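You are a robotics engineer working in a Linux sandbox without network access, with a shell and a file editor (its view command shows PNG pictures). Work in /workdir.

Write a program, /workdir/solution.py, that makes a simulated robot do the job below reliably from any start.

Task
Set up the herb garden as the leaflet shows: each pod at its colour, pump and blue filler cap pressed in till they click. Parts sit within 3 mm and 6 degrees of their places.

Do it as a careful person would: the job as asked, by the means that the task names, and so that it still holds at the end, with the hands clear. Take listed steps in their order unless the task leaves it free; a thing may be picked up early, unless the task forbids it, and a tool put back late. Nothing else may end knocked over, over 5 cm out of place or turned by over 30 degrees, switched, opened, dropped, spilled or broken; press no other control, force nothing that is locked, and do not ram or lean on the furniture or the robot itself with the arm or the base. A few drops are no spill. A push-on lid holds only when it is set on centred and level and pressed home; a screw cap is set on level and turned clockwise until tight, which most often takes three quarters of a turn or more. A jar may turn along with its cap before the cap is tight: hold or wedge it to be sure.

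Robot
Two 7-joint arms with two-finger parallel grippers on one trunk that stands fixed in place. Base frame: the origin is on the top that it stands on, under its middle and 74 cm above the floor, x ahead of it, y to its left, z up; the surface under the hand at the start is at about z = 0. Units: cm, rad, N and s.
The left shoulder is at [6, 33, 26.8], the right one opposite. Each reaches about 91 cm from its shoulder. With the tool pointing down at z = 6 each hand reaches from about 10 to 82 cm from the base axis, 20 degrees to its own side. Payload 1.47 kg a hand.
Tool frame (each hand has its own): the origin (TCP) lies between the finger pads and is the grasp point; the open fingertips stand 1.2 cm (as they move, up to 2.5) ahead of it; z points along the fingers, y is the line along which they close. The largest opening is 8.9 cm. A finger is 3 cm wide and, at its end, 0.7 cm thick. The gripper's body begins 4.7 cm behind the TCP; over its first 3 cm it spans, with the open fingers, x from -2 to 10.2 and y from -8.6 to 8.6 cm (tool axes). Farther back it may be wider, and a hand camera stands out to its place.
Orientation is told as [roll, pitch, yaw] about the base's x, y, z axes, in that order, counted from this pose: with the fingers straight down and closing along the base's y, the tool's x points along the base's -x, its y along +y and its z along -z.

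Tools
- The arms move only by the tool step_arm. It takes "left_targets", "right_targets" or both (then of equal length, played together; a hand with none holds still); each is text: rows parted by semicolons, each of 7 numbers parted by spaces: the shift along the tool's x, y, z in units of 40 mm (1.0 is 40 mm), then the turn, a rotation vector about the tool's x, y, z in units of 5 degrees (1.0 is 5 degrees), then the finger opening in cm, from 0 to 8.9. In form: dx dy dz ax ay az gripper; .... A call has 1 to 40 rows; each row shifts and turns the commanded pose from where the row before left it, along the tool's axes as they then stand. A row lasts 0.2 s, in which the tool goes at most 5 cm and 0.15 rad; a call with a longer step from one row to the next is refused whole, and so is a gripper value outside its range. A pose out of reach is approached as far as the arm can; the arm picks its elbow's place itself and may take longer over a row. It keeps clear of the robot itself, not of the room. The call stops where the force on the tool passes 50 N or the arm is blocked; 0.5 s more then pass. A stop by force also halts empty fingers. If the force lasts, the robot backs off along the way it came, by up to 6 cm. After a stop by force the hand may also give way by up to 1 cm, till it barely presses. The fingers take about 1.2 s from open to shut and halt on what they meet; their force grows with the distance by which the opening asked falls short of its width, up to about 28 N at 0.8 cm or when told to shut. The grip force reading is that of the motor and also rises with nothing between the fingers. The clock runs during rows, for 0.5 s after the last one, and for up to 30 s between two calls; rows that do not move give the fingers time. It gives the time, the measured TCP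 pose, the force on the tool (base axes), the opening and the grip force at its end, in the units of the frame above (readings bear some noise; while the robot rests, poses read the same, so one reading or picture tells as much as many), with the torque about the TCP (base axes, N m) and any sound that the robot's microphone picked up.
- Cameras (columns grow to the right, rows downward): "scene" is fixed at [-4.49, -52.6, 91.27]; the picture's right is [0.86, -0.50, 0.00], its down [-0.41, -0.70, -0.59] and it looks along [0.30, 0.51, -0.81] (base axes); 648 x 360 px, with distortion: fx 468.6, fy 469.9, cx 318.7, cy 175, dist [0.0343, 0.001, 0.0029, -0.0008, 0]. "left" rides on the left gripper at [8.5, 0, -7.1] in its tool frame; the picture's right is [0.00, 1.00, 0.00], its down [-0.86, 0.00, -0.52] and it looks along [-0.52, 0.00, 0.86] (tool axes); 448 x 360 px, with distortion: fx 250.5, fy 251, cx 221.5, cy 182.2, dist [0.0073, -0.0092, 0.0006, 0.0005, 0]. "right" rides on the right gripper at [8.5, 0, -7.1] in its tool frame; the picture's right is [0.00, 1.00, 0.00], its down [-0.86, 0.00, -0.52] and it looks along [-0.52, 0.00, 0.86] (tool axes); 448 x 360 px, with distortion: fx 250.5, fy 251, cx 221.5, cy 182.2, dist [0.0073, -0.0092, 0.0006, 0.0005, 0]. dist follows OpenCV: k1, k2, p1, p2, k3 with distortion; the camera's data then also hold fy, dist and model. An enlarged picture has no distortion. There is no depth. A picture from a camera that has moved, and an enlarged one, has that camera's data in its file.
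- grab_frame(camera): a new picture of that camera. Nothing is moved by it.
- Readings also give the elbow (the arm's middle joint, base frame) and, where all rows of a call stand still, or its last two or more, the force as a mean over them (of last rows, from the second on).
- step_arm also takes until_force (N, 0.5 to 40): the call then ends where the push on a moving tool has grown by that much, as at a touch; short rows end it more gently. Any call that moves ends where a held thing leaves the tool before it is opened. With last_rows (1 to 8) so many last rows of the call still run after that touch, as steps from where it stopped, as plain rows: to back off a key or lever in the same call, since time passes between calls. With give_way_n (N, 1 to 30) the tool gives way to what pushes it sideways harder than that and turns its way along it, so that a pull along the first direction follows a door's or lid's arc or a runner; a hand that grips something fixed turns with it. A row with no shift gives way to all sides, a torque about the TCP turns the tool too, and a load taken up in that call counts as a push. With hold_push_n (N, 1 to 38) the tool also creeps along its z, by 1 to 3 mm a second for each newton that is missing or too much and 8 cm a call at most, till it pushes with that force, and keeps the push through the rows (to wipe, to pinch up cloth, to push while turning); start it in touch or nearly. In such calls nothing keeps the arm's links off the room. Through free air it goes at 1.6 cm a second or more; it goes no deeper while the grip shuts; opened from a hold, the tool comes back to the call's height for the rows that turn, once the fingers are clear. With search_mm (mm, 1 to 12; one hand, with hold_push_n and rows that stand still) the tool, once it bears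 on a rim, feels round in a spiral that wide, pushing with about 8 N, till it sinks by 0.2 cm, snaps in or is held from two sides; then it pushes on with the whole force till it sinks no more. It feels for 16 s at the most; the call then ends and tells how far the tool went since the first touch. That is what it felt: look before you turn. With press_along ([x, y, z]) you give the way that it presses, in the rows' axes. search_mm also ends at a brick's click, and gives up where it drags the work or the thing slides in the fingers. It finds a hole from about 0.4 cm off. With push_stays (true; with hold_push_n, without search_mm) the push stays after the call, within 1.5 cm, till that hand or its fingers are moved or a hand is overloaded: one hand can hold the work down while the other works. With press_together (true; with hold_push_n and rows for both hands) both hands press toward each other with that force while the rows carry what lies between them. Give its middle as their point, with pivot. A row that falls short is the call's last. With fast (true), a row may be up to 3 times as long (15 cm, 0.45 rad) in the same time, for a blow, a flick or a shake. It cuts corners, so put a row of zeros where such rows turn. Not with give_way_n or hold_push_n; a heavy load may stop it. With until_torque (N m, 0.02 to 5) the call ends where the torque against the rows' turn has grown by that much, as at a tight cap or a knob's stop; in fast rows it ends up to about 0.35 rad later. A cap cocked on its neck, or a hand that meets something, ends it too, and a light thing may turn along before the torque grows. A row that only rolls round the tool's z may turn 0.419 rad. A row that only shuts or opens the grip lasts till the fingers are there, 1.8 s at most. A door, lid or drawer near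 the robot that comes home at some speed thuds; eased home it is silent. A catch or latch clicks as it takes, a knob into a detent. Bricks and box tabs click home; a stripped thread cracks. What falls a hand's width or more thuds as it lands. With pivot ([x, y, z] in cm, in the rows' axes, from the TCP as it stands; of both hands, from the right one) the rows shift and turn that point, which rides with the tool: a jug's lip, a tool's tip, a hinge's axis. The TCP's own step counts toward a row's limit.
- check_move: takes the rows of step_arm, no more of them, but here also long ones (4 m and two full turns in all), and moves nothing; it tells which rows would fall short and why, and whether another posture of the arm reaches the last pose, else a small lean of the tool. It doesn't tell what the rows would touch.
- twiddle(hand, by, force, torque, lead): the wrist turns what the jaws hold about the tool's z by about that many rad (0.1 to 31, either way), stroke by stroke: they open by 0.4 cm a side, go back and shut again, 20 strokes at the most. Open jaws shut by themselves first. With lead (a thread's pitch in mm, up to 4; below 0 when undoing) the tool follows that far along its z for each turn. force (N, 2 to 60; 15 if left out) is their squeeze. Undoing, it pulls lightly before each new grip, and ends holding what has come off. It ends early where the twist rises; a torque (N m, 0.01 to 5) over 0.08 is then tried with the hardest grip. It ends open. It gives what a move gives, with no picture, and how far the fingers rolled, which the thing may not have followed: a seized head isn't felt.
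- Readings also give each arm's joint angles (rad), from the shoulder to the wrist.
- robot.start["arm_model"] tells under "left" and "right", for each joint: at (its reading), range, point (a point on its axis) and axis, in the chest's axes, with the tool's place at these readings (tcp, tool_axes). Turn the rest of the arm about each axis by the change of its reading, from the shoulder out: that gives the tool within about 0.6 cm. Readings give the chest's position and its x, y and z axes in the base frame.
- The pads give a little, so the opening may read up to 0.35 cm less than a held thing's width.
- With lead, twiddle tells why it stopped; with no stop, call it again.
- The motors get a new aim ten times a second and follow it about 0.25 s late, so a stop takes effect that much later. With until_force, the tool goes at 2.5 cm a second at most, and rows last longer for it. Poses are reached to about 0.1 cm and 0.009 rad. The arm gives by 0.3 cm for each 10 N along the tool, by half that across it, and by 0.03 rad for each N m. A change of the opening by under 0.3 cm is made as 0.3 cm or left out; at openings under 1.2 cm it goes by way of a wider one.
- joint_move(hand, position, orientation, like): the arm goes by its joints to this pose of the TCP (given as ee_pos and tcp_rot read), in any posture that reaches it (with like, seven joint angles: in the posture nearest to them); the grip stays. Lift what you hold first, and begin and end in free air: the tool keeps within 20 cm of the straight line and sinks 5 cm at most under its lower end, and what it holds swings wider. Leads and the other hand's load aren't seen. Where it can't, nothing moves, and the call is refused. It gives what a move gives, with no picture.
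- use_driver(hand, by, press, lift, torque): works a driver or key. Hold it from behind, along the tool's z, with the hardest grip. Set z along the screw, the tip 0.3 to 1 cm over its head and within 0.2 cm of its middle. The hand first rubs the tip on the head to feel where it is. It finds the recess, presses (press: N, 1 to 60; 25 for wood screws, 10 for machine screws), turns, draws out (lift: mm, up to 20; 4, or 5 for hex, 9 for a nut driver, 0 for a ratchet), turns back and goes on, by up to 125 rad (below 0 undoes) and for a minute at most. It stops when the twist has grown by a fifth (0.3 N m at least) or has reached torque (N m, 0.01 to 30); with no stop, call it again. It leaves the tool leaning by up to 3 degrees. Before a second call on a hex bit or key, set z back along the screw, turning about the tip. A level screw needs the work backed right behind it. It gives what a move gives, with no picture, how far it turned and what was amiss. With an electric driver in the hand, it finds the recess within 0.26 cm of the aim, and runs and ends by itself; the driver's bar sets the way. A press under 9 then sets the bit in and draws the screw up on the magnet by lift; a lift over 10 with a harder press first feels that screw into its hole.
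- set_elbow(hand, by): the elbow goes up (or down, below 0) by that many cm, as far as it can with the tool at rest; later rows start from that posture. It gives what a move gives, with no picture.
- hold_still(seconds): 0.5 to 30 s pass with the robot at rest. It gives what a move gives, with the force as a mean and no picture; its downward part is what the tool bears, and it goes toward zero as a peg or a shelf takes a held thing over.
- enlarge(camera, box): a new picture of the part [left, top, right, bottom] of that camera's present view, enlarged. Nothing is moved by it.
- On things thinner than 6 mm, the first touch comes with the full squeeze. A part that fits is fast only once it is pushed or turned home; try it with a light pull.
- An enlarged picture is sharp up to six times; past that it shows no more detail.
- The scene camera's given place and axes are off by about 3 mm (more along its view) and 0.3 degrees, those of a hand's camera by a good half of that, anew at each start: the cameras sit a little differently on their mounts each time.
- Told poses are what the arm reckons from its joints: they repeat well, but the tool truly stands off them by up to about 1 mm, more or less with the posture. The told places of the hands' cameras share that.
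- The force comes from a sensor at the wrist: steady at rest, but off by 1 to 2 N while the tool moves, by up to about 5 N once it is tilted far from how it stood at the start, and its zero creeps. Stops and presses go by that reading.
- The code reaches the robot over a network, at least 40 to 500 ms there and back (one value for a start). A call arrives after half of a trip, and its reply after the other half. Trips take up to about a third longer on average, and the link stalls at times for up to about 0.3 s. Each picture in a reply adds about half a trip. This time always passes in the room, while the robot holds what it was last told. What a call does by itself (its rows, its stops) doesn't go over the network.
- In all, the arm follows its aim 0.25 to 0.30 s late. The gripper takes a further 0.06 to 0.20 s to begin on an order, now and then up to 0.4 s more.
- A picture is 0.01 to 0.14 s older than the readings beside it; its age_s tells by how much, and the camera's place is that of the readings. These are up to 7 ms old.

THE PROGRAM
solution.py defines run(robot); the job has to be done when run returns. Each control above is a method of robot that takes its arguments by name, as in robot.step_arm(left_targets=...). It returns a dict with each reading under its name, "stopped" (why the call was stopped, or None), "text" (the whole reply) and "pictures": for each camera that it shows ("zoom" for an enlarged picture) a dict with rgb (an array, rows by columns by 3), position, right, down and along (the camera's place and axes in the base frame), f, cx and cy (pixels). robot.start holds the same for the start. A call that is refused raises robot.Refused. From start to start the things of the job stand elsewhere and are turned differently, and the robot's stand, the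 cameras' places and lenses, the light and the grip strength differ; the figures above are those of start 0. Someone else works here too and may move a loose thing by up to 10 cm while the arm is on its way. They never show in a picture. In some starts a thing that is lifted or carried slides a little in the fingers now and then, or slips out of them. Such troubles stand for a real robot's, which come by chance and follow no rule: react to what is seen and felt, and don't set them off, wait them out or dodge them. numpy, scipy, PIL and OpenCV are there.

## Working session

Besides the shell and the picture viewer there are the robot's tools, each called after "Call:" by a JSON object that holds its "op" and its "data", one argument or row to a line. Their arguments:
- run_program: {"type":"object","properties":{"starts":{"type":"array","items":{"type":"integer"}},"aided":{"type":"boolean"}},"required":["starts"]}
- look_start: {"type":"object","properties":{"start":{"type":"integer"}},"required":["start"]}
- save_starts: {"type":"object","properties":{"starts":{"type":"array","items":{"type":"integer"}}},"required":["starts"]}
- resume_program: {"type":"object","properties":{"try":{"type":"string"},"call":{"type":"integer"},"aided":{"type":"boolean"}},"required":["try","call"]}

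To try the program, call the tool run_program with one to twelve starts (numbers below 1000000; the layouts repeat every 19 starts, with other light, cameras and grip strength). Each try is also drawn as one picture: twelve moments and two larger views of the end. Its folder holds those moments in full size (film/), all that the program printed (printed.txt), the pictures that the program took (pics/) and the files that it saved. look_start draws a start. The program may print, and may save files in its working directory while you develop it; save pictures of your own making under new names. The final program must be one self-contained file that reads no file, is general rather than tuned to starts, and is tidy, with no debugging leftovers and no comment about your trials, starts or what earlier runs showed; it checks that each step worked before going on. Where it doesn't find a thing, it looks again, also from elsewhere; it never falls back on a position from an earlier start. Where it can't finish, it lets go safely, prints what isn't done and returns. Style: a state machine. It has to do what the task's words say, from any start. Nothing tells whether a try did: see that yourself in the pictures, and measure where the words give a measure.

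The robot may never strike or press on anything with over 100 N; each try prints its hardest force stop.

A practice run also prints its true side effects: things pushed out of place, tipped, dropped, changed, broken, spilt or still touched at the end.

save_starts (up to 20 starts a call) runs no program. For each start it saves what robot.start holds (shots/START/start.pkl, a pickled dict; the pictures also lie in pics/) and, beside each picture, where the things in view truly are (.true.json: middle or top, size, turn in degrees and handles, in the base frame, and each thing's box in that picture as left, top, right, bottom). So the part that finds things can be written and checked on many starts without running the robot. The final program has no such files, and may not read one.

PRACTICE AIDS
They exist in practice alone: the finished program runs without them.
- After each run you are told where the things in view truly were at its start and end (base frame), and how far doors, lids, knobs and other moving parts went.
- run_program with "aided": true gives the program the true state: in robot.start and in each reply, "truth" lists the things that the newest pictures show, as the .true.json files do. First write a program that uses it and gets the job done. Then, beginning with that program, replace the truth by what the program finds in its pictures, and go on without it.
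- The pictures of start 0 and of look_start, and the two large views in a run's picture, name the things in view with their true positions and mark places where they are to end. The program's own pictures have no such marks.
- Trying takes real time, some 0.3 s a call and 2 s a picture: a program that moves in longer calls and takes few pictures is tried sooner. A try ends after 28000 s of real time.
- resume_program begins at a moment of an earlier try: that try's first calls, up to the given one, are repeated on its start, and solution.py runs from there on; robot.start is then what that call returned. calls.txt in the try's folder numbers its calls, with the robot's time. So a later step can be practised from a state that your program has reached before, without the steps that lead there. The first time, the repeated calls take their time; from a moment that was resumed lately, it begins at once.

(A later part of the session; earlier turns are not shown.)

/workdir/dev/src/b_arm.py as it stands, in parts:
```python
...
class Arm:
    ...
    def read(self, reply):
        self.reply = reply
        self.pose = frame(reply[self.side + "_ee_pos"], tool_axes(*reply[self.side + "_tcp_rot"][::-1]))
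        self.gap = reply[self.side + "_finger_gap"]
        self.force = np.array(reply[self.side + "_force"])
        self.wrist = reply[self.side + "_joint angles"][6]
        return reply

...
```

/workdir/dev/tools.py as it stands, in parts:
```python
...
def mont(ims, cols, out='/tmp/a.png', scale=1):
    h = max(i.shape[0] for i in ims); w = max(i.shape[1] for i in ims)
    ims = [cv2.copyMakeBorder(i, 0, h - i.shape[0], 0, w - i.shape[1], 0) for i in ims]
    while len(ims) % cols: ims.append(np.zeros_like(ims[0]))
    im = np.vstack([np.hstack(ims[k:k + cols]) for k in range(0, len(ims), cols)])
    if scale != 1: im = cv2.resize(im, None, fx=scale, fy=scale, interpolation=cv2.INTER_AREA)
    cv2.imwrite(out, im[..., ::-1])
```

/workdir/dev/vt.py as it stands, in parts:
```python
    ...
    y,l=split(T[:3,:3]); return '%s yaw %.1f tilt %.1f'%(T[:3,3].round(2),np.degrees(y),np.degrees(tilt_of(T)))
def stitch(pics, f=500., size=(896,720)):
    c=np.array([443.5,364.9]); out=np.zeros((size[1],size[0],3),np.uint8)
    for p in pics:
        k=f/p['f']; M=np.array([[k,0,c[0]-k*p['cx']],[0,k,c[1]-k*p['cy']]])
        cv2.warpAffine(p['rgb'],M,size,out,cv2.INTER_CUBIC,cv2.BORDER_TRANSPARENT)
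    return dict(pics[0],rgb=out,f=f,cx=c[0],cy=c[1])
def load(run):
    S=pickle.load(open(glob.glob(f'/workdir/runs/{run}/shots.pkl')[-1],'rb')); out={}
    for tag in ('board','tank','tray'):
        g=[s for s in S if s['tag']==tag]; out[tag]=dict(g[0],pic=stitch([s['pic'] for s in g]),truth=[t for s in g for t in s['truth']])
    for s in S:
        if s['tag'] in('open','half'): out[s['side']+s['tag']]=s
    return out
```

Call:
{"op": "run_program", "data": {
  "starts": [20,21,22,23,24,25,26,27,28],
  "aided": true
}}

```text
start 20: the program ran to its end; ended at 51 s after 32 calls; force stops 0; side effects: none; picture: runs/011_start20/film.png
truly, at the start (base frame, cm): herb garden tank middle [25.8, 15.7, 3.6], turned 34.0 degrees; garden deck middle [37.6, 46.4, 2.8], turned -85.0 degrees; green basil pod middle [39.7, -2.1, 3.1], turned -85.0 degrees; seeded peat cone middle [32.2, -2.7, 3.1], turned -85.0 degrees; sprouting dome middle [26.5, -1.0, 2.3], turned -176.0 degrees; purple thyme pod middle [40.1, -7.7, 3.1], turned -85.0 degrees; seeded peat cone middle [32.7, -8.3, 3.1], turned -85.0 degrees; sprouting dome middle [42.8, -25.1, 2.3], turned 7.0 degrees; yellow chives pod middle [40.6, -13.2, 3.1], turned -85.0 degrees; seeded peat cone middle [27.3, -13.8, 3.1], turned -129.0 degrees; sprouting dome middle [20.7, -12.6, 2.1], turned 120.0 degrees; red chilli pod middle [41.1, -18.8, 3.1], turned -85.0 degrees; seeded peat cone middle [33.6, -19.5, 3.1], turned -85.0 degrees; sprouting dome middle [26.1, -20.1, 2.3], turned -85.0 degrees; lamp post middle [27.8, 37.6, 8.0], turned -85.0 degrees; grow lamp hood middle [22.6, 45.1, 3.0], turned -85.0 degrees
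truly, at the end (base frame, cm): herb garden tank middle [25.8, 15.7, 3.6], turned 34.0 degrees; garden deck middle [37.6, 46.4, 2.8], turned -85.0 degrees; green basil pod middle [39.7, -2.1, 3.1], turned -85.0 degrees; seeded peat cone middle [32.2, -2.7, 3.1], turned -85.0 degrees; sprouting dome middle [26.5, -1.0, 2.3], turned -176.0 degrees; purple thyme pod middle [40.1, -7.7, 3.1], turned -85.0 degrees; seeded peat cone middle [32.7, -8.3, 3.1], turned -85.0 degrees; sprouting dome middle [42.8, -25.1, 2.3], turned 7.0 degrees; yellow chives pod middle [40.6, -13.2, 3.1], turned -85.0 degrees; seeded peat cone middle [27.3, -13.8, 3.1], turned -129.0 degrees; sprouting dome middle [20.7, -12.6, 2.1], turned 120.0 degrees; red chilli pod middle [41.1, -18.8, 3.1], turned -85.0 degrees; seeded peat cone middle [33.6, -19.5, 3.1], turned -85.0 degrees; sprouting dome middle [26.1, -20.1, 2.3], turned -85.0 degrees; lamp post middle [27.8, 37.6, 8.0], turned -85.0 degrees; grow lamp hood middle [22.6, 45.1, 3.0], turned -85.0 degrees

start 21: the program ran to its end; ended at 54 s after 32 calls; force stops 0; side effects: none; picture: runs/011_start21/film.png
truly, at the start (base frame, cm): herb garden tank middle [27.5, 6.2, 3.6], turned -172.0 degrees; garden deck middle [46.9, 34.6, 2.7], turned -20.0 degrees; green basil pod middle [35.9, -16.7, 3.1], turned -93.0 degrees; seeded peat cone middle [28.4, -16.2, 3.1], turned -93.0 degrees; sprouting dome middle [18.6, -15.2, 2.3], turned -113.0 degrees; purple thyme pod middle [35.6, -22.2, 3.1], turned -93.0 degrees; seeded peat cone middle [30.7, -20.5, 3.1], turned 18.0 degrees; sprouting dome middle [34.9, -40.2, 2.3], turned -81.0 degrees; yellow chives pod middle [35.3, -27.8, 3.1], turned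 -93.0 degrees; seeded peat cone middle [25.5, -28.2, 3.1], turned -36.0 degrees; sprouting dome middle [14.7, -39.8, 1.9], turned -41.0 degrees; red chilli pod middle [35.0, -33.4, 3.1], turned -93.0 degrees; seeded peat cone middle [27.5, -33.0, 3.1], turned -93.0 degrees; sprouting dome middle [20.5, -26.5, 2.3], turned -20.0 degrees; lamp post middle [30.2, 23.5, 8.0], turned -96.0 degrees; grow lamp hood middle [26.6, 32.0, 3.0], turned -96.0 degrees
truly, at the end (base frame, cm): herb garden tank middle [27.5, 6.2, 3.6], turned -172.0 degrees; garden deck middle [46.9, 34.6, 2.7], turned -20.0 degrees; green basil pod middle [35.9, -16.7, 3.1], turned -93.0 degrees; seeded peat cone middle [28.4, -16.2, 3.1], turned -93.0 degrees; sprouting dome middle [18.6, -15.2, 2.3], turned -113.0 degrees; purple thyme pod middle [35.6, -22.2, 3.1], turned -93.0 degrees; seeded peat cone middle [30.7, -20.5, 3.1], turned 18.0 degrees; sprouting dome middle [34.9, -40.2, 2.3], turned -81.0 degrees; yellow chives pod middle [35.3, -27.8, 3.1], turned -93.0 degrees; seeded peat cone middle [25.5, -28.2, 3.1], turned -36.0 degrees; sprouting dome middle [14.7, -39.8, 1.9], turned -41.0 degrees; red chilli pod middle [35.0, -33.4, 3.1], turned -93.0 degrees; seeded peat cone middle [27.5, -33.0, 3.1], turned -93.0 degrees; sprouting dome middle [20.5, -26.5, 2.3], turned -20.0 degrees; lamp post middle [30.2, 23.5, 8.0], turned -96.0 degrees; grow lamp hood middle [26.6, 32.0, 3.0], turned -96.0 degrees

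start 22: the program ran to its end; ended at 57 s after 32 calls; force stops 0; side effects: none; picture: runs/011_start22/film.png
truly, at the start (base frame, cm): herb garden tank middle [32.9, 4.0, 3.6], turned -150.0 degrees; garden deck middle [47.9, 39.6, 2.6], turned 3.0 degrees; green basil pod middle [40.8, -14.7, 3.1], turned -88.0 degrees; seeded peat cone middle [33.3, -14.9, 3.1], turned -88.0 degrees; sprouting dome middle [20.5, -13.0, 1.9], turned -52.0 degrees; purple thyme pod middle [40.9, -20.3, 3.1], turned -88.0 degrees; seeded peat cone middle [30.7, -20.4, 3.1], turned 113.0 degrees; sprouting dome middle [27.2, -14.1, 2.3], turned -17.0 degrees; yellow chives pod middle [41.1, -25.9, 3.1], turned -88.0 degrees; seeded peat cone middle [33.6, -26.1, 3.1], turned -88.0 degrees; sprouting dome middle [27.6, -31.5, 2.3], turned -111.0 degrees; red chilli pod middle [41.2, -31.5, 3.1], turned -88.0 degrees; seeded peat cone middle [33.7, -31.7, 3.1], turned -88.0 degrees; sprouting dome middle [35.9, -40.2, 2.0], turned 114.0 degrees; lamp post middle [32.5, 26.1, 8.0], turned -86.0 degrees; grow lamp hood middle [27.4, 33.8, 3.0], turned -86.0 degrees
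truly, at the end (base frame, cm): herb garden tank middle [32.9, 4.0, 3.6], turned -150.0 degrees; garden deck middle [47.9, 39.6, 2.6], turned 3.0 degrees; green basil pod middle [40.8, -14.7, 3.1], turned -88.0 degrees; seeded peat cone middle [33.3, -14.9, 3.1], turned -88.0 degrees; sprouting dome middle [20.5, -13.0, 1.9], turned -52.0 degrees; purple thyme pod middle [40.9, -20.3, 3.1], turned -88.0 degrees; seeded peat cone middle [30.7, -20.4, 3.1], turned 113.0 degrees; sprouting dome middle [27.2, -14.1, 2.3], turned -17.0 degrees; yellow chives pod middle [41.1, -25.9, 3.1], turned -88.0 degrees; seeded peat cone middle [33.6, -26.1, 3.1], turned -88.0 degrees; sprouting dome middle [27.6, -31.5, 2.3], turned -111.0 degrees; red chilli pod middle [41.2, -31.5, 3.1], turned -88.0 degrees; seeded peat cone middle [33.7, -31.7, 3.1], turned -88.0 degrees; sprouting dome middle [35.9, -40.2, 2.0], turned 114.0 degrees; lamp post middle [32.5, 26.1, 8.0], turned -86.0 degrees; grow lamp hood middle [27.4, 33.8, 3.0], turned -86.0 degrees

start 23: the program ran to its end; ended at 53 s after 32 calls; force stops 0; side effects: none; picture: runs/011_start23/film.png
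truly, at the start (base frame, cm): herb garden tank middle [34.6, 1.6, 3.6], turned -91.0 degrees; garden deck middle [38.0, 31.3, 2.8], turned -91.0 degrees; green basil pod middle [37.5, -16.3, 3.1], turned -88.0 degrees; seeded peat cone middle [31.1, -19.2, 3.1], turned 30.0 degrees; sprouting dome middle [17.6, -14.1, 1.9], turned 176.0 degrees; purple thyme pod middle [37.6, -21.9, 3.1], turned -88.0 degrees; seeded peat cone middle [28.4, -23.8, 3.1], turned -170.0 degrees; sprouting dome middle [17.3, -24.7, 1.9], turned 75.0 degrees; yellow chives pod middle [37.8, -27.5, 3.1], turned -88.0 degrees; seeded peat cone middle [30.3, -27.8, 3.1], turned -88.0 degrees; sprouting dome middle [31.8, -38.6, 2.3], turned 176.0 degrees; red chilli pod middle [38.0, -33.1, 3.1], turned -88.0 degrees; seeded peat cone middle [30.5, -33.3, 3.1], turned -88.0 degrees; sprouting dome middle [19.6, -40.7, 2.0], turned 29.0 degrees; lamp post middle [27.4, 23.5, 8.0], turned -91.0 degrees; grow lamp hood middle [22.9, 31.6, 3.0], turned -91.0 degrees
truly, at the end (base frame, cm): herb garden tank middle [34.6, 1.6, 3.6], turned -91.0 degrees; garden deck middle [38.0, 31.3, 2.8], turned -91.0 degrees; green basil pod middle [37.5, -16.3, 3.1], turned -88.0 degrees; seeded peat cone middle [31.1, -19.2, 3.1], turned 30.0 degrees; sprouting dome middle [17.6, -14.1, 1.9], turned 176.0 degrees; purple thyme pod middle [37.6, -21.9, 3.1], turned -88.0 degrees; seeded peat cone middle [28.4, -23.8, 3.1], turned -170.0 degrees; sprouting dome middle [17.3, -24.7, 1.9], turned 75.0 degrees; yellow chives pod middle [37.8, -27.5, 3.1], turned -88.0 degrees; seeded peat cone middle [30.3, -27.8, 3.1], turned -88.0 degrees; sprouting dome middle [31.8, -38.6, 2.3], turned 176.0 degrees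; red chilli pod middle [38.0, -33.1, 3.1], turned -88.0 degrees; seeded peat cone middle [30.5, -33.3, 3.1], turned -88.0 degrees; sprouting dome middle [19.6, -40.7, 2.0], turned 29.0 degrees; lamp post middle [27.4, 23.5, 8.0], turned -91.0 degrees; grow lamp hood middle [22.9, 31.6, 3.0], turned -91.0 degrees

start 24: the program ran to its end; ended at 63 s after 33 calls; force stops 0; side effects: none; picture: runs/011_start24/film.png
truly, at the start (base frame, cm): herb garden tank middle [39.2, -3.3, 3.6], turned -97.0 degrees; garden deck middle [44.3, 26.1, 2.8], turned -93.0 degrees; green basil pod middle [39.4, -22.2, 3.1], turned -93.0 degrees; seeded peat cone middle [34.8, -21.3, 3.1], turned -175.0 degrees; sprouting dome middle [24.3, -16.7, 1.9], turned 162.0 degrees; purple thyme pod middle [39.0, -27.8, 3.1], turned -93.0 degrees; seeded peat cone middle [32.9, -29.9, 3.1], turned 156.0 degrees; sprouting dome middle [24.1, -26.9, 2.3], turned -93.0 degrees; yellow chives pod middle [38.7, -33.4, 3.1], turned -93.0 degrees; seeded peat cone middle [33.2, -34.3, 3.1], turned 177.0 degrees; sprouting dome middle [24.0, -37.2, 2.3], turned -171.0 degrees; red chilli pod middle [38.4, -38.9, 3.1], turned -93.0 degrees; seeded peat cone middle [30.9, -38.5, 3.1], turned -93.0 degrees; sprouting dome middle [42.3, -46.3, 1.9], turned 96.0 degrees; lamp post middle [33.3, 18.8, 8.0], turned -93.0 degrees; grow lamp hood middle [29.2, 27.0, 3.0], turned -93.0 degrees
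truly, at the end (base frame, cm): herb garden tank middle [39.2, -3.3, 3.6], turned -97.0 degrees; garden deck middle [44.3, 26.1, 2.8], turned -93.0 degrees; green basil pod middle [39.4, -22.2, 3.1], turned -93.0 degrees; seeded peat cone middle [34.8, -21.3, 3.1], turned -175.0 degrees; sprouting dome middle [24.3, -16.7, 1.9], turned 162.0 degrees; purple thyme pod middle [39.0, -27.8, 3.1], turned -93.0 degrees; seeded peat cone middle [32.9, -29.9, 3.1], turned 156.0 degrees; sprouting dome middle [24.1, -26.9, 2.3], turned -93.0 degrees; yellow chives pod middle [38.7, -33.4, 3.1], turned -93.0 degrees; seeded peat cone middle [33.2, -34.3, 3.1], turned 177.0 degrees; sprouting dome middle [24.0, -37.2, 2.3], turned -171.0 degrees; red chilli pod middle [38.4, -38.9, 3.1], turned -93.0 degrees; seeded peat cone middle [30.9, -38.5, 3.1], turned -93.0 degrees; sprouting dome middle [42.3, -46.3, 1.9], turned 96.0 degrees; lamp post middle [33.3, 18.8, 8.0], turned -93.0 degrees; grow lamp hood middle [29.2, 27.0, 3.0], turned -93.0 degrees
MISS left [16.7 33.7 19. ] [16.7 33.6 23. ] None
MISS left [12.6 41.4 19. ] [12.6 41.4 22.8] None

start 25: the program ran to its end; ended at 58 s after 32 calls; force stops 0; side effects: none; picture: runs/011_start25/film.png
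truly, at the start (base frame, cm): herb garden tank middle [39.7, -7.3, 3.6], turned -176.0 degrees; garden deck middle [43.5, 27.8, 2.8], turned -88.0 degrees; green basil pod middle [43.4, -21.3, 3.1], turned -87.0 degrees; seeded peat cone middle [38.5, -22.4, 3.1], turned -177.0 degrees; sprouting dome middle [22.9, -21.3, 1.9], turned 158.0 degrees; purple thyme pod middle [43.7, -26.9, 3.1], turned -87.0 degrees; seeded peat cone middle [38.6, -27.1, 3.1], turned 56.0 degrees; sprouting dome middle [28.7, -27.6, 2.3], turned -87.0 degrees; yellow chives pod middle [44.0, -32.4, 3.1], turned -87.0 degrees; seeded peat cone middle [36.5, -32.8, 3.1], turned -87.0 degrees; sprouting dome middle [32.8, -19.9, 2.3], turned -103.0 degrees; red chilli pod middle [44.3, -38.0, 3.1], turned -87.0 degrees; seeded peat cone middle [36.8, -38.4, 3.1], turned -87.0 degrees; sprouting dome middle [44.3, -45.1, 2.3], turned -156.0 degrees; lamp post middle [33.3, 19.4, 8.0], turned -88.0 degrees; grow lamp hood middle [28.4, 27.3, 3.0], turned -88.0 degrees
truly, at the end (base frame, cm): herb garden tank middle [39.7, -7.3, 3.6], turned -176.0 degrees; garden deck middle [43.5, 27.8, 2.8], turned -88.0 degrees; green basil pod middle [43.4, -21.3, 3.1], turned -87.0 degrees; seeded peat cone middle [38.5, -22.4, 3.1], turned -177.0 degrees; sprouting dome middle [22.9, -21.3, 1.9], turned 158.0 degrees; purple thyme pod middle [43.7, -26.9, 3.1], turned -87.0 degrees; seeded peat cone middle [38.6, -27.1, 3.1], turned 56.0 degrees; sprouting dome middle [28.7, -27.6, 2.3], turned -87.0 degrees; yellow chives pod middle [44.0, -32.4, 3.1], turned -87.0 degrees; seeded peat cone middle [36.5, -32.8, 3.1], turned -87.0 degrees; sprouting dome middle [32.8, -19.9, 2.3], turned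 -103.0 degrees; red chilli pod middle [44.3, -38.0, 3.1], turned -87.0 degrees; seeded peat cone middle [36.8, -38.4, 3.1], turned -87.0 degrees; sprouting dome middle [44.3, -45.1, 2.3], turned -156.0 degrees; lamp post middle [33.3, 19.4, 8.0], turned -88.0 degrees; grow lamp hood middle [28.4, 27.3, 3.0], turned -88.0 degrees

start 26: the program ran to its end; ended at 54 s after 32 calls; force stops 0; side effects: none; picture: runs/011_start26/film.png
truly, at the start (base frame, cm): herb garden tank middle [37.8, -5.2, 3.6], turned 82.0 degrees; garden deck middle [46.7, 24.2, 2.8], turned -95.0 degrees; green basil pod middle [40.2, -24.4, 3.1], turned -95.0 degrees; seeded peat cone middle [34.5, -25.8, 3.1], turned -144.0 degrees; sprouting dome middle [24.8, -18.6, 1.9], turned 161.0 degrees; purple thyme pod middle [39.7, -30.0, 3.1], turned -95.0 degrees; seeded peat cone middle [32.3, -29.4, 3.1], turned -95.0 degrees; sprouting dome middle [24.8, -28.8, 2.3], turned -95.0 degrees; yellow chives pod middle [39.3, -35.6, 3.1], turned -95.0 degrees; seeded peat cone middle [31.8, -35.0, 3.1], turned -95.0 degrees; sprouting dome middle [25.7, -37.6, 2.3], turned -162.0 degrees; red chilli pod middle [38.8, -41.2, 3.1], turned -95.0 degrees; seeded peat cone middle [31.3, -40.6, 3.1], turned -95.0 degrees; sprouting dome middle [35.4, -46.4, 2.3], turned 89.0 degrees; lamp post middle [35.6, 17.2, 8.0], turned -95.0 degrees; grow lamp hood middle [31.7, 25.5, 3.0], turned -95.0 degrees
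truly, at the end (base frame, cm): herb garden tank middle [37.8, -5.2, 3.6], turned 82.0 degrees; garden deck middle [46.7, 24.2, 2.8], turned -95.0 degrees; green basil pod middle [40.2, -24.4, 3.1], turned -95.0 degrees; seeded peat cone middle [34.5, -25.8, 3.1], turned -144.0 degrees; sprouting dome middle [24.8, -18.6, 1.9], turned 161.0 degrees; purple thyme pod middle [39.7, -30.0, 3.1], turned -95.0 degrees; seeded peat cone middle [32.3, -29.4, 3.1], turned -95.0 degrees; sprouting dome middle [24.8, -28.8, 2.3], turned -95.0 degrees; yellow chives pod middle [39.3, -35.6, 3.1], turned -95.0 degrees; seeded peat cone middle [31.8, -35.0, 3.1], turned -95.0 degrees; sprouting dome middle [25.7, -37.6, 2.3], turned -162.0 degrees; red chilli pod middle [38.8, -41.2, 3.1], turned -95.0 degrees; seeded peat cone middle [31.3, -40.6, 3.1], turned -95.0 degrees; sprouting dome middle [35.4, -46.4, 2.3], turned 89.0 degrees; lamp post middle [35.6, 17.2, 8.0], turned -95.0 degrees; grow lamp hood middle [31.7, 25.5, 3.0], turned -95.0 degrees

start 27: the program ran to its end; ended at 52 s after 32 calls; force stops 0; side effects: none; picture: runs/011_start27/film.png
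truly, at the start (base frame, cm): herb garden tank middle [26.7, 0.6, 3.6], turned -151.0 degrees; garden deck middle [39.6, 30.5, 2.8], turned -87.0 degrees; green basil pod middle [40.3, -17.7, 3.1], turned -87.0 degrees; seeded peat cone middle [32.8, -18.2, 3.1], turned -87.0 degrees; sprouting dome middle [21.4, -16.8, 2.1], turned -102.0 degrees; purple thyme pod middle [40.6, -23.3, 3.1], turned -87.0 degrees; seeded peat cone middle [35.6, -22.3, 3.1], turned -28.0 degrees; sprouting dome middle [21.0, -26.4, 2.1], turned 7.0 degrees; yellow chives pod middle [41.0, -28.9, 3.1], turned -87.0 degrees; seeded peat cone middle [33.5, -29.3, 3.1], turned -87.0 degrees; sprouting dome middle [27.2, -32.5, 2.3], turned -148.0 degrees; red chilli pod middle [41.3, -34.5, 3.1], turned -87.0 degrees; seeded peat cone middle [33.8, -34.9, 3.1], turned -87.0 degrees; lamp post middle [29.6, 21.9, 8.0], turned -87.0 degrees; grow lamp hood middle [24.5, 29.7, 3.0], turned -87.0 degrees; garden pump middle [30.3, 44.3, 2.0], turned 161.0 degrees
truly, at the end (base frame, cm): herb garden tank middle [26.7, 0.6, 3.6], turned -151.0 degrees; garden deck middle [39.6, 30.5, 2.8], turned -87.0 degrees; green basil pod middle [40.3, -17.7, 3.1], turned -87.0 degrees; seeded peat cone middle [32.8, -18.2, 3.1], turned -87.0 degrees; sprouting dome middle [21.4, -16.8, 2.1], turned -102.0 degrees; purple thyme pod middle [40.6, -23.3, 3.1], turned -87.0 degrees; seeded peat cone middle [35.6, -22.3, 3.1], turned -28.0 degrees; sprouting dome middle [21.0, -26.4, 2.1], turned 7.0 degrees; yellow chives pod middle [41.0, -28.9, 3.1], turned -87.0 degrees; seeded peat cone middle [33.5, -29.3, 3.1], turned -87.0 degrees; sprouting dome middle [27.2, -32.5, 2.3], turned -148.0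 degrees; red chilli pod middle [41.3, -34.5, 3.1], turned -87.0 degrees; seeded peat cone middle [33.8, -34.9, 3.1], turned -87.0 degrees; sprouting dome middle [22.2, -42.9, 1.9], turned -180.0 degrees; lamp post middle [29.6, 21.9, 8.0], turned -87.0 degrees; grow lamp hood middle [24.5, 29.7, 3.0], turned -87.0 degrees

start 28: the program ran to its end; ended at 52 s after 32 calls; force stops 0; side effects: none; picture: runs/011_start28/film.png
truly, at the start (base frame, cm): herb garden tank middle [35.0, 8.4, 3.6], turned 7.0 degrees; garden deck middle [37.9, 38.9, 2.8], turned -82.0 degrees; green basil pod middle [40.3, -6.8, 3.1], turned -84.0 degrees; seeded peat cone middle [30.4, -8.0, 3.1], turned -74.0 degrees; sprouting dome middle [24.8, -6.1, 2.3], turned -99.0 degrees; purple thyme pod middle [41.0, -12.3, 3.1], turned -84.0 degrees; seeded peat cone middle [35.3, -7.2, 3.1], turned -120.0 degrees; sprouting dome middle [26.1, -14.0, 2.3], turned -84.0 degrees; yellow chives pod middle [41.6, -17.9, 3.1], turned -84.0 degrees; seeded peat cone middle [34.1, -18.8, 3.1], turned -84.0 degrees; sprouting dome middle [26.7, -19.6, 2.3], turned -84.0 degrees; red chilli pod middle [42.2, -23.5, 3.1], turned -84.0 degrees; seeded peat cone middle [34.8, -24.3, 3.1], turned -84.0 degrees; sprouting dome middle [23.6, -31.9, 2.0], turned 72.0 degrees; lamp post middle [28.6, 29.4, 8.0], turned -82.0 degrees; grow lamp hood middle [22.9, 36.7, 3.0], turned -82.0 degrees
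truly, at the end (base frame, cm): herb garden tank middle [35.0, 8.4, 3.6], turned 7.0 degrees; garden deck middle [37.9, 38.9, 2.8], turned -82.0 degrees; green basil pod middle [40.3, -6.8, 3.1], turned -84.0 degrees; seeded peat cone middle [30.4, -8.0, 3.1], turned -74.0 degrees; sprouting dome middle [24.8, -6.1, 2.3], turned -99.0 degrees; purple thyme pod middle [41.0, -12.3, 3.1], turned -84.0 degrees; seeded peat cone middle [35.3, -7.2, 3.1], turned -120.0 degrees; sprouting dome middle [26.1, -14.0, 2.3], turned -84.0 degrees; yellow chives pod middle [41.6, -17.9, 3.1], turned -84.0 degrees; seeded peat cone middle [34.1, -18.8, 3.1], turned -84.0 degrees; sprouting dome middle [26.7, -19.6, 2.3], turned -84.0 degrees; red chilli pod middle [42.2, -23.5, 3.1], turned -84.0 degrees; seeded peat cone middle [34.8, -24.3, 3.1], turned -84.0 degrees; sprouting dome middle [23.6, -31.9, 2.0], turned 72.0 degrees; lamp post middle [28.6, 29.4, 8.0], turned -82.0 degrees; grow lamp hood middle [22.9, 36.7, 3.0], turned -82.0 degrees
```

Call:
{"op": "run_program", "data": {
  "starts": [29,30,31,32,33,34,35,36,37],
  "aided": true
}}

```text
start 29: the program ran to its end; ended at 55 s after 32 calls; force stops 0; side effects: none; picture: runs/012_start29/film.png
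truly, at the start (base frame, cm): herb garden tank middle [28.8, 7.7, 3.6], turned -171.0 degrees; garden deck middle [42.4, 36.1, 2.8], turned -95.0 degrees; green basil pod middle [36.6, -12.1, 3.1], turned -95.0 degrees; seeded peat cone middle [25.6, -23.7, 3.1], turned 5.0 degrees; sprouting dome middle [22.7, -8.1, 2.3], turned 174.0 degrees; purple thyme pod middle [36.1, -17.7, 3.1], turned -95.0 degrees; seeded peat cone middle [30.9, -17.8, 3.1], turned -32.0 degrees; sprouting dome middle [21.5, -14.0, 2.3], turned -149.0 degrees; yellow chives pod middle [35.7, -23.2, 3.1], turned -95.0 degrees; seeded peat cone middle [30.7, -22.0, 3.1], turned -175.0 degrees; sprouting dome middle [20.7, -22.1, 2.3], turned -95.0 degrees; red chilli pod middle [35.2, -28.8, 3.1], turned -95.0 degrees; seeded peat cone middle [27.8, -28.2, 3.1], turned -95.0 degrees; sprouting dome middle [35.4, -37.2, 2.0], turned 5.0 degrees; lamp post middle [31.3, 29.0, 8.0], turned -95.0 degrees; grow lamp hood middle [27.4, 37.3, 3.0], turned -95.0 degrees
truly, at the end (base frame, cm): herb garden tank middle [28.8, 7.7, 3.6], turned -171.0 degrees; garden deck middle [42.4, 36.1, 2.8], turned -95.0 degrees; green basil pod middle [36.6, -12.1, 3.1], turned -95.0 degrees; seeded peat cone middle [25.6, -23.7, 3.1], turned 5.0 degrees; sprouting dome middle [22.7, -8.1, 2.3], turned 174.0 degrees; purple thyme pod middle [36.1, -17.7, 3.1], turned -95.0 degrees; seeded peat cone middle [30.9, -17.8, 3.1], turned -32.0 degrees; sprouting dome middle [21.5, -14.0, 2.3], turned -149.0 degrees; yellow chives pod middle [35.7, -23.2, 3.1], turned -95.0 degrees; seeded peat cone middle [30.7, -22.0, 3.1], turned -175.0 degrees; sprouting dome middle [20.7, -22.1, 2.3], turned -95.0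 degrees; red chilli pod middle [35.2, -28.8, 3.1], turned -95.0 degrees; seeded peat cone middle [27.8, -28.2, 3.1], turned -95.0 degrees; sprouting dome middle [35.4, -37.2, 2.0], turned 5.0 degrees; lamp post middle [31.3, 29.0, 8.0], turned -95.0 degrees; grow lamp hood middle [27.4, 37.3, 3.0], turned -95.0 degrees

start 30: the program ran to its end; ended at 72 s after 33 calls; force stops 0; side effects: none; picture: runs/012_start30/film.png
truly, at the start (base frame, cm): herb garden tank middle [30.0, -8.5, 3.6], turned -176.0 degrees; garden deck middle [48.9, 33.4, 2.5], turned 30.0 degrees; green basil pod middle [40.9, -21.9, 3.1], turned -89.0 degrees; seeded peat cone middle [33.4, -22.0, 3.1], turned -89.0 degrees; sprouting dome middle [27.3, -20.8, 2.3], turned 57.0 degrees; purple thyme pod middle [41.0, -27.5, 3.1], turned -89.0 degrees; seeded peat cone middle [33.5, -27.6, 3.1], turned -89.0 degrees; sprouting dome middle [26.0, -27.7, 2.3], turned -89.0 degrees; yellow chives pod middle [41.1, -33.1, 3.1], turned -89.0 degrees; seeded peat cone middle [28.3, -33.7, 3.1], turned -45.0 degrees; sprouting dome middle [41.8, -47.0, 2.0], turned -17.0 degrees; red chilli pod middle [41.2, -38.7, 3.1], turned -89.0 degrees; seeded peat cone middle [33.7, -38.8, 3.1], turned -89.0 degrees; sprouting dome middle [21.8, -47.2, 1.9], turned -174.0 degrees; grow lamp hood middle [27.4, 25.6, 3.0], turned -91.0 degrees; garden pump middle [27.6, 40.1, 2.0], turned -162.0 degrees
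truly, at the end (base frame, cm): herb garden tank middle [30.0, -8.5, 3.6], turned -176.0 degrees; garden deck middle [48.9, 33.4, 2.5], turned 30.0 degrees; green basil pod middle [40.9, -21.9, 3.1], turned -89.0 degrees; seeded peat cone middle [33.4, -22.0, 3.1], turned -89.0 degrees; sprouting dome middle [27.3, -20.8, 2.3], turned 57.0 degrees; purple thyme pod middle [41.0, -27.5, 3.1], turned -89.0 degrees; seeded peat cone middle [33.5, -27.6, 3.1], turned -89.0 degrees; sprouting dome middle [26.0, -27.7, 2.3], turned -89.0 degrees; yellow chives pod middle [41.1, -33.1, 3.1], turned -89.0 degrees; seeded peat cone middle [28.3, -33.7, 3.1], turned -45.0 degrees; sprouting dome middle [41.8, -47.0, 2.0], turned -17.0 degrees; red chilli pod middle [41.2, -38.7, 3.1], turned -89.0 degrees; seeded peat cone middle [33.7, -38.8, 3.1], turned -89.0 degrees; sprouting dome middle [21.8, -47.2, 1.9], turned -174.0 degrees; grow lamp hood middle [27.4, 25.6, 3.0], turned -91.0 degrees; garden pump middle [27.6, 40.1, 2.0], turned -162.0 degrees

start 31: the program ran to its end; ended at 63 s after 32 calls; force stops 0; side effects: none; picture: runs/012_start31/film.png
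truly, at the start (base frame, cm): herb garden tank middle [36.3, 1.4, 3.6], turned -88.0 degrees; garden deck middle [40.0, 29.6, 2.8], turned -92.0 degrees; green basil pod middle [36.5, -18.8, 3.1], turned -92.0 degrees; seeded peat cone middle [29.0, -18.6, 3.1], turned -92.0 degrees; sprouting dome middle [18.9, -13.7, 1.9], turned -148.0 degrees; purple thyme pod middle [36.4, -24.4, 3.1], turned -92.0 degrees; seeded peat cone middle [28.9, -24.2, 3.1], turned -92.0 degrees; sprouting dome middle [18.9, -22.2, 2.3], turned 48.0 degrees; yellow chives pod middle [36.2, -30.0, 3.1], turned -92.0 degrees; seeded peat cone middle [25.8, -30.0, 3.1], turned -172.0 degrees; sprouting dome middle [21.2, -29.6, 2.3], turned -92.0 degrees; red chilli pod middle [36.0, -35.6, 3.1], turned -92.0 degrees; seeded peat cone middle [28.5, -35.4, 3.1], turned -92.0 degrees; sprouting dome middle [21.0, -35.2, 2.3], turned -92.0 degrees; lamp post middle [29.3, 21.9, 8.0], turned -92.0 degrees; grow lamp hood middle [24.9, 30.1, 3.0], turned -92.0 degrees
truly, at the end (base frame, cm): herb garden tank middle [36.3, 1.4, 3.6], turned -88.0 degrees; garden deck middle [40.0, 29.6, 2.8], turned -92.0 degrees; green basil pod middle [36.5, -18.8, 3.1], turned -92.0 degrees; seeded peat cone middle [29.0, -18.6, 3.1], turned -92.0 degrees; sprouting dome middle [18.9, -13.7, 1.9], turned -148.0 degrees; purple thyme pod middle [36.4, -24.4, 3.1], turned -92.0 degrees; seeded peat cone middle [28.9, -24.2, 3.1], turned -92.0 degrees; sprouting dome middle [18.9, -22.2, 2.3], turned 48.0 degrees; yellow chives pod middle [36.2, -30.0, 3.1], turned -92.0 degrees; seeded peat cone middle [25.8, -30.0, 3.1], turned -172.0 degrees; sprouting dome middle [21.2, -29.6, 2.3], turned -92.0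 degrees; red chilli pod middle [36.0, -35.6, 3.1], turned -92.0 degrees; seeded peat cone middle [28.5, -35.4, 3.1], turned -92.0 degrees; sprouting dome middle [21.0, -35.2, 2.3], turned -92.0 degrees; lamp post middle [29.3, 21.9, 8.0], turned -92.0 degrees; grow lamp hood middle [24.9, 30.1, 3.0], turned -92.0 degrees

start 32: the program ran to its end; ended at 62 s after 33 calls; force stops 0; side effects: none; picture: runs/012_start32/film.png
truly, at the start (base frame, cm): herb garden tank middle [29.4, -0.2, 3.6], turned -72.0 degrees; garden deck middle [42.3, 27.4, 2.8], turned -93.0 degrees; green basil pod middle [38.1, -21.0, 3.1], turned -93.0 degrees; seeded peat cone middle [26.8, -20.5, 3.1], turned -23.0 degrees; sprouting dome middle [21.5, -19.3, 2.3], turned -92.0 degrees; purple thyme pod middle [37.9, -26.6, 3.1], turned -93.0 degrees; seeded peat cone middle [30.4, -26.2, 3.1], turned -93.0 degrees; sprouting dome middle [22.9, -25.9, 2.3], turned -93.0 degrees; yellow chives pod middle [37.6, -32.2, 3.1], turned -93.0 degrees; seeded peat cone middle [30.2, -31.8, 3.1], turned -93.0 degrees; sprouting dome middle [22.7, -31.5, 2.3], turned -93.0 degrees; red chilli pod middle [37.4, -37.8, 3.1], turned -93.0 degrees; seeded peat cone middle [24.7, -37.0, 3.1], turned -155.0 degrees; sprouting dome middle [36.7, -46.4, 1.9], turned 123.0 degrees; lamp post middle [31.5, 19.9, 8.0], turned -93.0 degrees; grow lamp hood middle [27.2, 28.1, 3.0], turned -93.0 degrees
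truly, at the end (base frame, cm): herb garden tank middle [29.4, -0.2, 3.6], turned -72.0 degrees; garden deck middle [42.3, 27.4, 2.8], turned -93.0 degrees; green basil pod middle [38.1, -21.0, 3.1], turned -93.0 degrees; seeded peat cone middle [26.8, -20.5, 3.1], turned -23.0 degrees; sprouting dome middle [21.5, -19.3, 2.3], turned -92.0 degrees; purple thyme pod middle [37.9, -26.6, 3.1], turned -93.0 degrees; seeded peat cone middle [30.4, -26.2, 3.1], turned -93.0 degrees; sprouting dome middle [22.9, -25.9, 2.3], turned -93.0 degrees; yellow chives pod middle [37.6, -32.2, 3.1], turned -93.0 degrees; seeded peat cone middle [30.2, -31.8, 3.1], turned -93.0 degrees; sprouting dome middle [22.7, -31.5, 2.3], turned -93.0 degrees; red chilli pod middle [37.4, -37.8, 3.1], turned -93.0 degrees; seeded peat cone middle [24.7, -37.0, 3.1], turned -155.0 degrees; sprouting dome middle [36.7, -46.4, 1.9], turned 123.0 degrees; lamp post middle [31.5, 19.9, 8.0], turned -93.0 degrees; grow lamp hood middle [27.2, 28.1, 3.0], turned -93.0 degrees

start 33: the program ran to its end; ended at 61 s after 32 calls; force stops 0; side effects: none; picture: runs/012_start33/film.png
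truly, at the start (base frame, cm): herb garden tank middle [30.6, -0.4, 3.6], turned 142.0 degrees; garden deck middle [45.0, 26.7, 2.8], turned -96.0 degrees; green basil pod middle [39.8, -21.0, 3.1], turned -93.0 degrees; seeded peat cone middle [32.4, -20.5, 3.1], turned -93.0 degrees; sprouting dome middle [21.9, -45.3, 2.0], turned 104.0 degrees; purple thyme pod middle [39.5, -26.6, 3.1], turned -93.0 degrees; seeded peat cone middle [32.0, -26.1, 3.1], turned -93.0 degrees; sprouting dome middle [23.6, -21.0, 2.3], turned 101.0 degrees; yellow chives pod middle [39.2, -32.2, 3.1], turned -93.0 degrees; seeded peat cone middle [31.7, -31.7, 3.1], turned -93.0 degrees; sprouting dome middle [24.2, -31.3, 2.3], turned -93.0 degrees; red chilli pod middle [38.9, -37.7, 3.1], turned -93.0 degrees; seeded peat cone middle [31.4, -37.3, 3.1], turned -93.0 degrees; sprouting dome middle [32.3, -44.1, 2.3], turned 81.0 degrees; lamp post middle [33.8, 19.7, 8.0], turned -96.0 degrees; grow lamp hood middle [30.0, 28.1, 3.0], turned -96.0 degrees
truly, at the end (base frame, cm): herb garden tank middle [30.6, -0.4, 3.6], turned 142.0 degrees; garden deck middle [45.0, 26.7, 2.8], turned -96.0 degrees; green basil pod middle [39.8, -21.0, 3.1], turned -93.0 degrees; seeded peat cone middle [32.4, -20.5, 3.1], turned -93.0 degrees; sprouting dome middle [21.9, -45.3, 2.0], turned 104.0 degrees; purple thyme pod middle [39.5, -26.6, 3.1], turned -93.0 degrees; seeded peat cone middle [32.0, -26.1, 3.1], turned -93.0 degrees; sprouting dome middle [23.6, -21.0, 2.3], turned 101.0 degrees; yellow chives pod middle [39.2, -32.2, 3.1], turned -93.0 degrees; seeded peat cone middle [31.7, -31.7, 3.1], turned -93.0 degrees; sprouting dome middle [24.2, -31.3, 2.3], turned -93.0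 degrees; red chilli pod middle [38.9, -37.7, 3.1], turned -93.0 degrees; seeded peat cone middle [31.4, -37.3, 3.1], turned -93.0 degrees; sprouting dome middle [32.3, -44.1, 2.3], turned 81.0 degrees; lamp post middle [33.8, 19.7, 8.0], turned -96.0 degrees; grow lamp hood middle [30.0, 28.1, 3.0], turned -96.0 degrees

start 34: the program ran to its end; ended at 53 s after 32 calls; force stops 0; side effects: none; picture: runs/012_start34/film.png
truly, at the start (base frame, cm): herb garden tank middle [27.8, 6.2, 3.6], turned 168.0 degrees; garden deck middle [39.3, 32.2, 2.8], turned -84.0 degrees; green basil pod middle [37.8, -17.4, 3.1], turned -89.0 degrees; seeded peat cone middle [27.7, -18.3, 3.1], turned -175.0 degrees; sprouting dome middle [18.2, -14.5, 1.9], turned -21.0 degrees; purple thyme pod middle [37.9, -23.0, 3.1], turned -89.0 degrees; seeded peat cone middle [30.4, -23.1, 3.1], turned -89.0 degrees; sprouting dome middle [22.2, -35.1, 2.3], turned 122.0 degrees; yellow chives pod middle [38.0, -28.6, 3.1], turned -89.0 degrees; seeded peat cone middle [33.1, -27.5, 3.1], turned -48.0 degrees; sprouting dome middle [23.0, -28.8, 2.3], turned -89.0 degrees; red chilli pod middle [38.1, -34.2, 3.1], turned -89.0 degrees; seeded peat cone middle [30.6, -34.3, 3.1], turned -89.0 degrees; sprouting dome middle [39.6, -42.2, 2.1], turned 11.0 degrees; lamp post middle [29.8, 23.1, 8.0], turned -84.0 degrees; grow lamp hood middle [24.3, 30.6, 3.0], turned -84.0 degrees
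truly, at the end (base frame, cm): herb garden tank middle [27.8, 6.2, 3.6], turned 168.0 degrees; garden deck middle [39.3, 32.2, 2.8], turned -84.0 degrees; green basil pod middle [37.8, -17.4, 3.1], turned -89.0 degrees; seeded peat cone middle [27.7, -18.3, 3.1], turned -175.0 degrees; sprouting dome middle [18.2, -14.5, 1.9], turned -21.0 degrees; purple thyme pod middle [37.9, -23.0, 3.1], turned -89.0 degrees; seeded peat cone middle [30.4, -23.1, 3.1], turned -89.0 degrees; sprouting dome middle [22.2, -35.1, 2.3], turned 122.0 degrees; yellow chives pod middle [38.0, -28.6, 3.1], turned -89.0 degrees; seeded peat cone middle [33.1, -27.5, 3.1], turned -48.0 degrees; sprouting dome middle [23.0, -28.8, 2.3], turned -89.0 degrees; red chilli pod middle [38.1, -34.2, 3.1], turned -89.0 degrees; seeded peat cone middle [30.6, -34.3, 3.1], turned -89.0 degrees; sprouting dome middle [39.6, -42.2, 2.1], turned 11.0 degrees; lamp post middle [29.8, 23.1, 8.0], turned -84.0 degrees; grow lamp hood middle [24.3, 30.6, 3.0], turned -84.0 degrees

start 35: the program ran to its end; ended at 52 s after 32 calls; force stops 0; side effects: none; picture: runs/012_start35/film.png
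truly, at the start (base frame, cm): herb garden tank middle [37.7, 6.8, 3.6], turned 76.0 degrees; garden deck middle [46.6, 40.9, 2.6], turned 160.0 degrees; green basil pod middle [38.2, -12.7, 3.1], turned -90.0 degrees; seeded peat cone middle [30.7, -12.7, 3.1], turned -90.0 degrees; sprouting dome middle [20.3, -8.9, 2.0], turned -38.0 degrees; purple thyme pod middle [38.2, -18.3, 3.1], turned -90.0 degrees; seeded peat cone middle [28.3, -17.8, 3.1], turned -2.0 degrees; sprouting dome middle [23.2, -18.2, 2.3], turned -90.0 degrees; yellow chives pod middle [38.2, -23.9, 3.1], turned -90.0 degrees; seeded peat cone middle [26.1, -13.4, 3.1], turned -176.0 degrees; sprouting dome middle [20.0, -37.2, 2.0], turned -78.0 degrees; red chilli pod middle [38.2, -29.5, 3.1], turned -90.0 degrees; seeded peat cone middle [30.7, -29.5, 3.1], turned -90.0 degrees; sprouting dome middle [24.8, -28.2, 2.3], turned 130.0 degrees; lamp post middle [29.9, 27.8, 8.0], turned -90.0 degrees; grow lamp hood middle [25.3, 35.9, 3.0], turned -90.0 degrees
truly, at the end (base frame, cm): herb garden tank middle [37.7, 6.8, 3.6], turned 76.0 degrees; garden deck middle [46.6, 40.9, 2.6], turned 160.0 degrees; green basil pod middle [38.2, -12.7, 3.1], turned -90.0 degrees; seeded peat cone middle [30.7, -12.7, 3.1], turned -90.0 degrees; purple thyme pod middle [38.2, -18.3, 3.1], turned -90.0 degrees; seeded peat cone middle [28.3, -17.8, 3.1], turned -2.0 degrees; sprouting dome middle [23.2, -18.2, 2.3], turned -90.0 degrees; yellow chives pod middle [38.2, -23.9, 3.1], turned -90.0 degrees; seeded peat cone middle [26.1, -13.4, 3.1], turned -176.0 degrees; sprouting dome middle [20.0, -37.2, 2.0], turned -78.0 degrees; red chilli pod middle [38.2, -29.5, 3.1], turned -90.0 degrees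; seeded peat cone middle [30.7, -29.5, 3.1], turned -90.0 degrees; sprouting dome middle [24.8, -28.2, 2.3], turned 130.0 degrees; lamp post middle [29.9, 27.8, 8.0], turned -90.0 degrees; grow lamp hood middle [25.3, 35.9, 3.0], turned -90.0 degrees; garden pump middle [27.8, 50.9, 1.9], turned -137.0 degrees

start 36: the program ran to its end; ended at 54 s after 28 calls; force stops 0; side effects: none; picture: runs/012_start36/film.png
truly, at the start (base frame, cm): herb garden tank middle [40.1, 11.8, 3.6], turned -69.0 degrees; garden deck middle [42.4, 40.7, 2.8], turned -89.0 degrees; green basil pod middle [41.6, -7.9, 3.1], turned -89.0 degrees; seeded peat cone middle [37.0, -8.8, 3.1], turned 87.0 degrees; sprouting dome middle [29.1, -6.0, 2.3], turned -83.0 degrees; purple thyme pod middle [41.7, -13.5, 3.1], turned -89.0 degrees; seeded peat cone middle [34.2, -13.7, 3.1], turned -89.0 degrees; sprouting dome middle [26.7, -13.9, 2.3], turned -89.0 degrees; yellow chives pod middle [41.8, -19.1, 3.1], turned -89.0 degrees; seeded peat cone middle [36.6, -17.9, 3.1], turned 98.0 degrees; sprouting dome middle [26.0, -22.2, 2.3], turned -92.0 degrees; red chilli pod middle [42.0, -24.7, 3.1], turned -89.0 degrees; seeded peat cone middle [34.5, -24.9, 3.1], turned -89.0 degrees; sprouting dome middle [42.7, -31.7, 2.3], turned 133.0 degrees; lamp post middle [32.1, 32.4, 8.0], turned -89.0 degrees; grow lamp hood middle [27.3, 40.3, 3.0], turned -89.0 degrees
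truly, at the end (base frame, cm): herb garden tank middle [40.1, 11.8, 3.6], turned -69.0 degrees; garden deck middle [42.4, 40.7, 2.8], turned -89.0 degrees; green basil pod middle [41.6, -7.9, 3.1], turned -89.0 degrees; seeded peat cone middle [37.0, -8.8, 3.1], turned 87.0 degrees; sprouting dome middle [29.1, -6.0, 2.3], turned -83.0 degrees; purple thyme pod middle [41.7, -13.5, 3.1], turned -89.0 degrees; seeded peat cone middle [34.2, -13.7, 3.1], turned -89.0 degrees; sprouting dome middle [26.7, -13.9, 2.3], turned -89.0 degrees; yellow chives pod middle [41.8, -19.1, 3.1], turned -89.0 degrees; seeded peat cone middle [36.6, -17.9, 3.1], turned 98.0 degrees; sprouting dome middle [26.0, -22.2, 2.3], turned -92.0 degrees; red chilli pod middle [42.0, -24.7, 3.1], turned -89.0 degrees; seeded peat cone middle [34.5, -24.9, 3.1], turned -89.0 degrees; sprouting dome middle [42.7, -31.7, 2.3], turned 133.0 degrees; lamp post middle [32.1, 32.4, 8.0], turned -89.0 degrees; grow lamp hood middle [27.3, 40.3, 3.0], turned -89.0 degrees

start 37: the program ran to its end; ended at 56 s after 32 calls; force stops 0; side effects: none; picture: runs/012_start37/film.png
truly, at the start (base frame, cm): herb garden tank middle [27.7, -0.8, 3.6], turned 77.0 degrees; garden deck middle [40.7, 29.5, 2.8], turned -86.0 degrees; green basil pod middle [39.5, -19.3, 3.1], turned -88.0 degrees; seeded peat cone middle [32.0, -19.6, 3.1], turned -88.0 degrees; sprouting dome middle [19.5, -19.3, 2.0], turned 122.0 degrees; purple thyme pod middle [39.7, -24.9, 3.1], turned -88.0 degrees; seeded peat cone middle [32.2, -25.2, 3.1], turned -88.0 degrees; sprouting dome middle [21.2, -44.0, 1.9], turned -94.0 degrees; yellow chives pod middle [39.9, -30.5, 3.1], turned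 -88.0 degrees; seeded peat cone middle [32.4, -30.8, 3.1], turned -88.0 degrees; sprouting dome middle [21.6, -28.4, 2.3], turned 15.0 degrees; red chilli pod middle [40.0, -36.1, 3.1], turned -88.0 degrees; seeded peat cone middle [30.0, -35.5, 3.1], turned 144.0 degrees; sprouting dome middle [25.0, -36.6, 2.3], turned -88.0 degrees; lamp post middle [30.7, 20.8, 8.0], turned -86.0 degrees; grow lamp hood middle [25.6, 28.5, 3.0], turned -86.0 degrees
truly, at the end (base frame, cm): herb garden tank middle [27.7, -0.8, 3.6], turned 77.0 degrees; garden deck middle [40.7, 29.5, 2.8], turned -86.0 degrees; green basil pod middle [39.5, -19.3, 3.1], turned -88.0 degrees; seeded peat cone middle [32.0, -19.6, 3.1], turned -88.0 degrees; sprouting dome middle [19.5, -19.3, 2.0], turned 122.0 degrees; purple thyme pod middle [39.7, -24.9, 3.1], turned -88.0 degrees; seeded peat cone middle [32.2, -25.2, 3.1], turned -88.0 degrees; sprouting dome middle [21.2, -44.0, 1.9], turned -94.0 degrees; yellow chives pod middle [39.9, -30.5, 3.1], turned -88.0 degrees; seeded peat cone middle [32.4, -30.8, 3.1], turned -88.0 degrees; sprouting dome middle [21.6, -28.4, 2.3], turned 15.0 degrees; red chilli pod middle [40.0, -36.1, 3.1], turned -88.0 degrees; seeded peat cone middle [30.0, -35.5, 3.1], turned 144.0 degrees; sprouting dome middle [25.0, -36.6, 2.3], turned -88.0 degrees; lamp post middle [30.7, 20.8, 8.0], turned -86.0 degrees; grow lamp hood middle [25.6, 28.5, 3.0], turned -86.0 degrees
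```

```bash
cd /workdir/dev
python - <<'E'
s=open('vt.py').read()
i=s.index('def stitch')
s=s[:i]+'''def stitch(pics, f=500., size=(896,720)):
    c=np.array([443.5,364.9]); out=np.zeros((size[1],size[0],3),np.float32)
    for p in pics:
        k=f/p['f']; M=np.array([[k,0,c[0]-k*p['cx']],[0,k,c[1]-k*p['cy']]]); t=np.zeros_like(out)
        cv2.warpAffine(p['rgb'].astype(np.float32)+1,M,size,t,cv2.INTER_CUBIC,cv2.BORDER_TRANSPARENT)
        both=(t[...,0]>0)&(out[...,0]>0)
        if both.any(): t*=out[both].sum(0)/t[both].sum(0)
        out=np.where(t>0,t,out)
    return dict(pics[0],rgb=np.clip(out,0,255).astype(np.uint8),f=f,cx=c[0],cy=c[1])
_C={}
def load(n):
    if n in _C: return _C[n]
    S=pickle.load(open(sorted(glob.glob(f'/workdir/runs/01[012]_start{n}/shots.pkl'))[-1],'rb')); out={'close':[s for s in S if 'aim' in s]}
    for tag in ('board','tank','tray'):
        g=[s for s in S if s['tag']==tag]; out[tag]=dict(g[0],pic=stitch([s['pic'] for s in g]))
    out['truth']=list({(t['name'],tuple(t['centre'])):t for s in S for t in s['truth']}.values())
    _C[n]=out
    return out
'''
open('vt.py','w').write(s)
E
cat > /tmp/t1.py <<'E'
exec(open('/workdir/dev/vt.py').read())
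ims=[]
for n,tag in ((21,'tray'),(22,'board'),(25,'tank'),(30,'tray'),(33,'board'),(36,'tank')): ims.append(load(n)[tag]['pic']['rgb'])
mont(ims,3,scale=0.7)
E
python /tmp/t1.py
```

```text
(no output)
```

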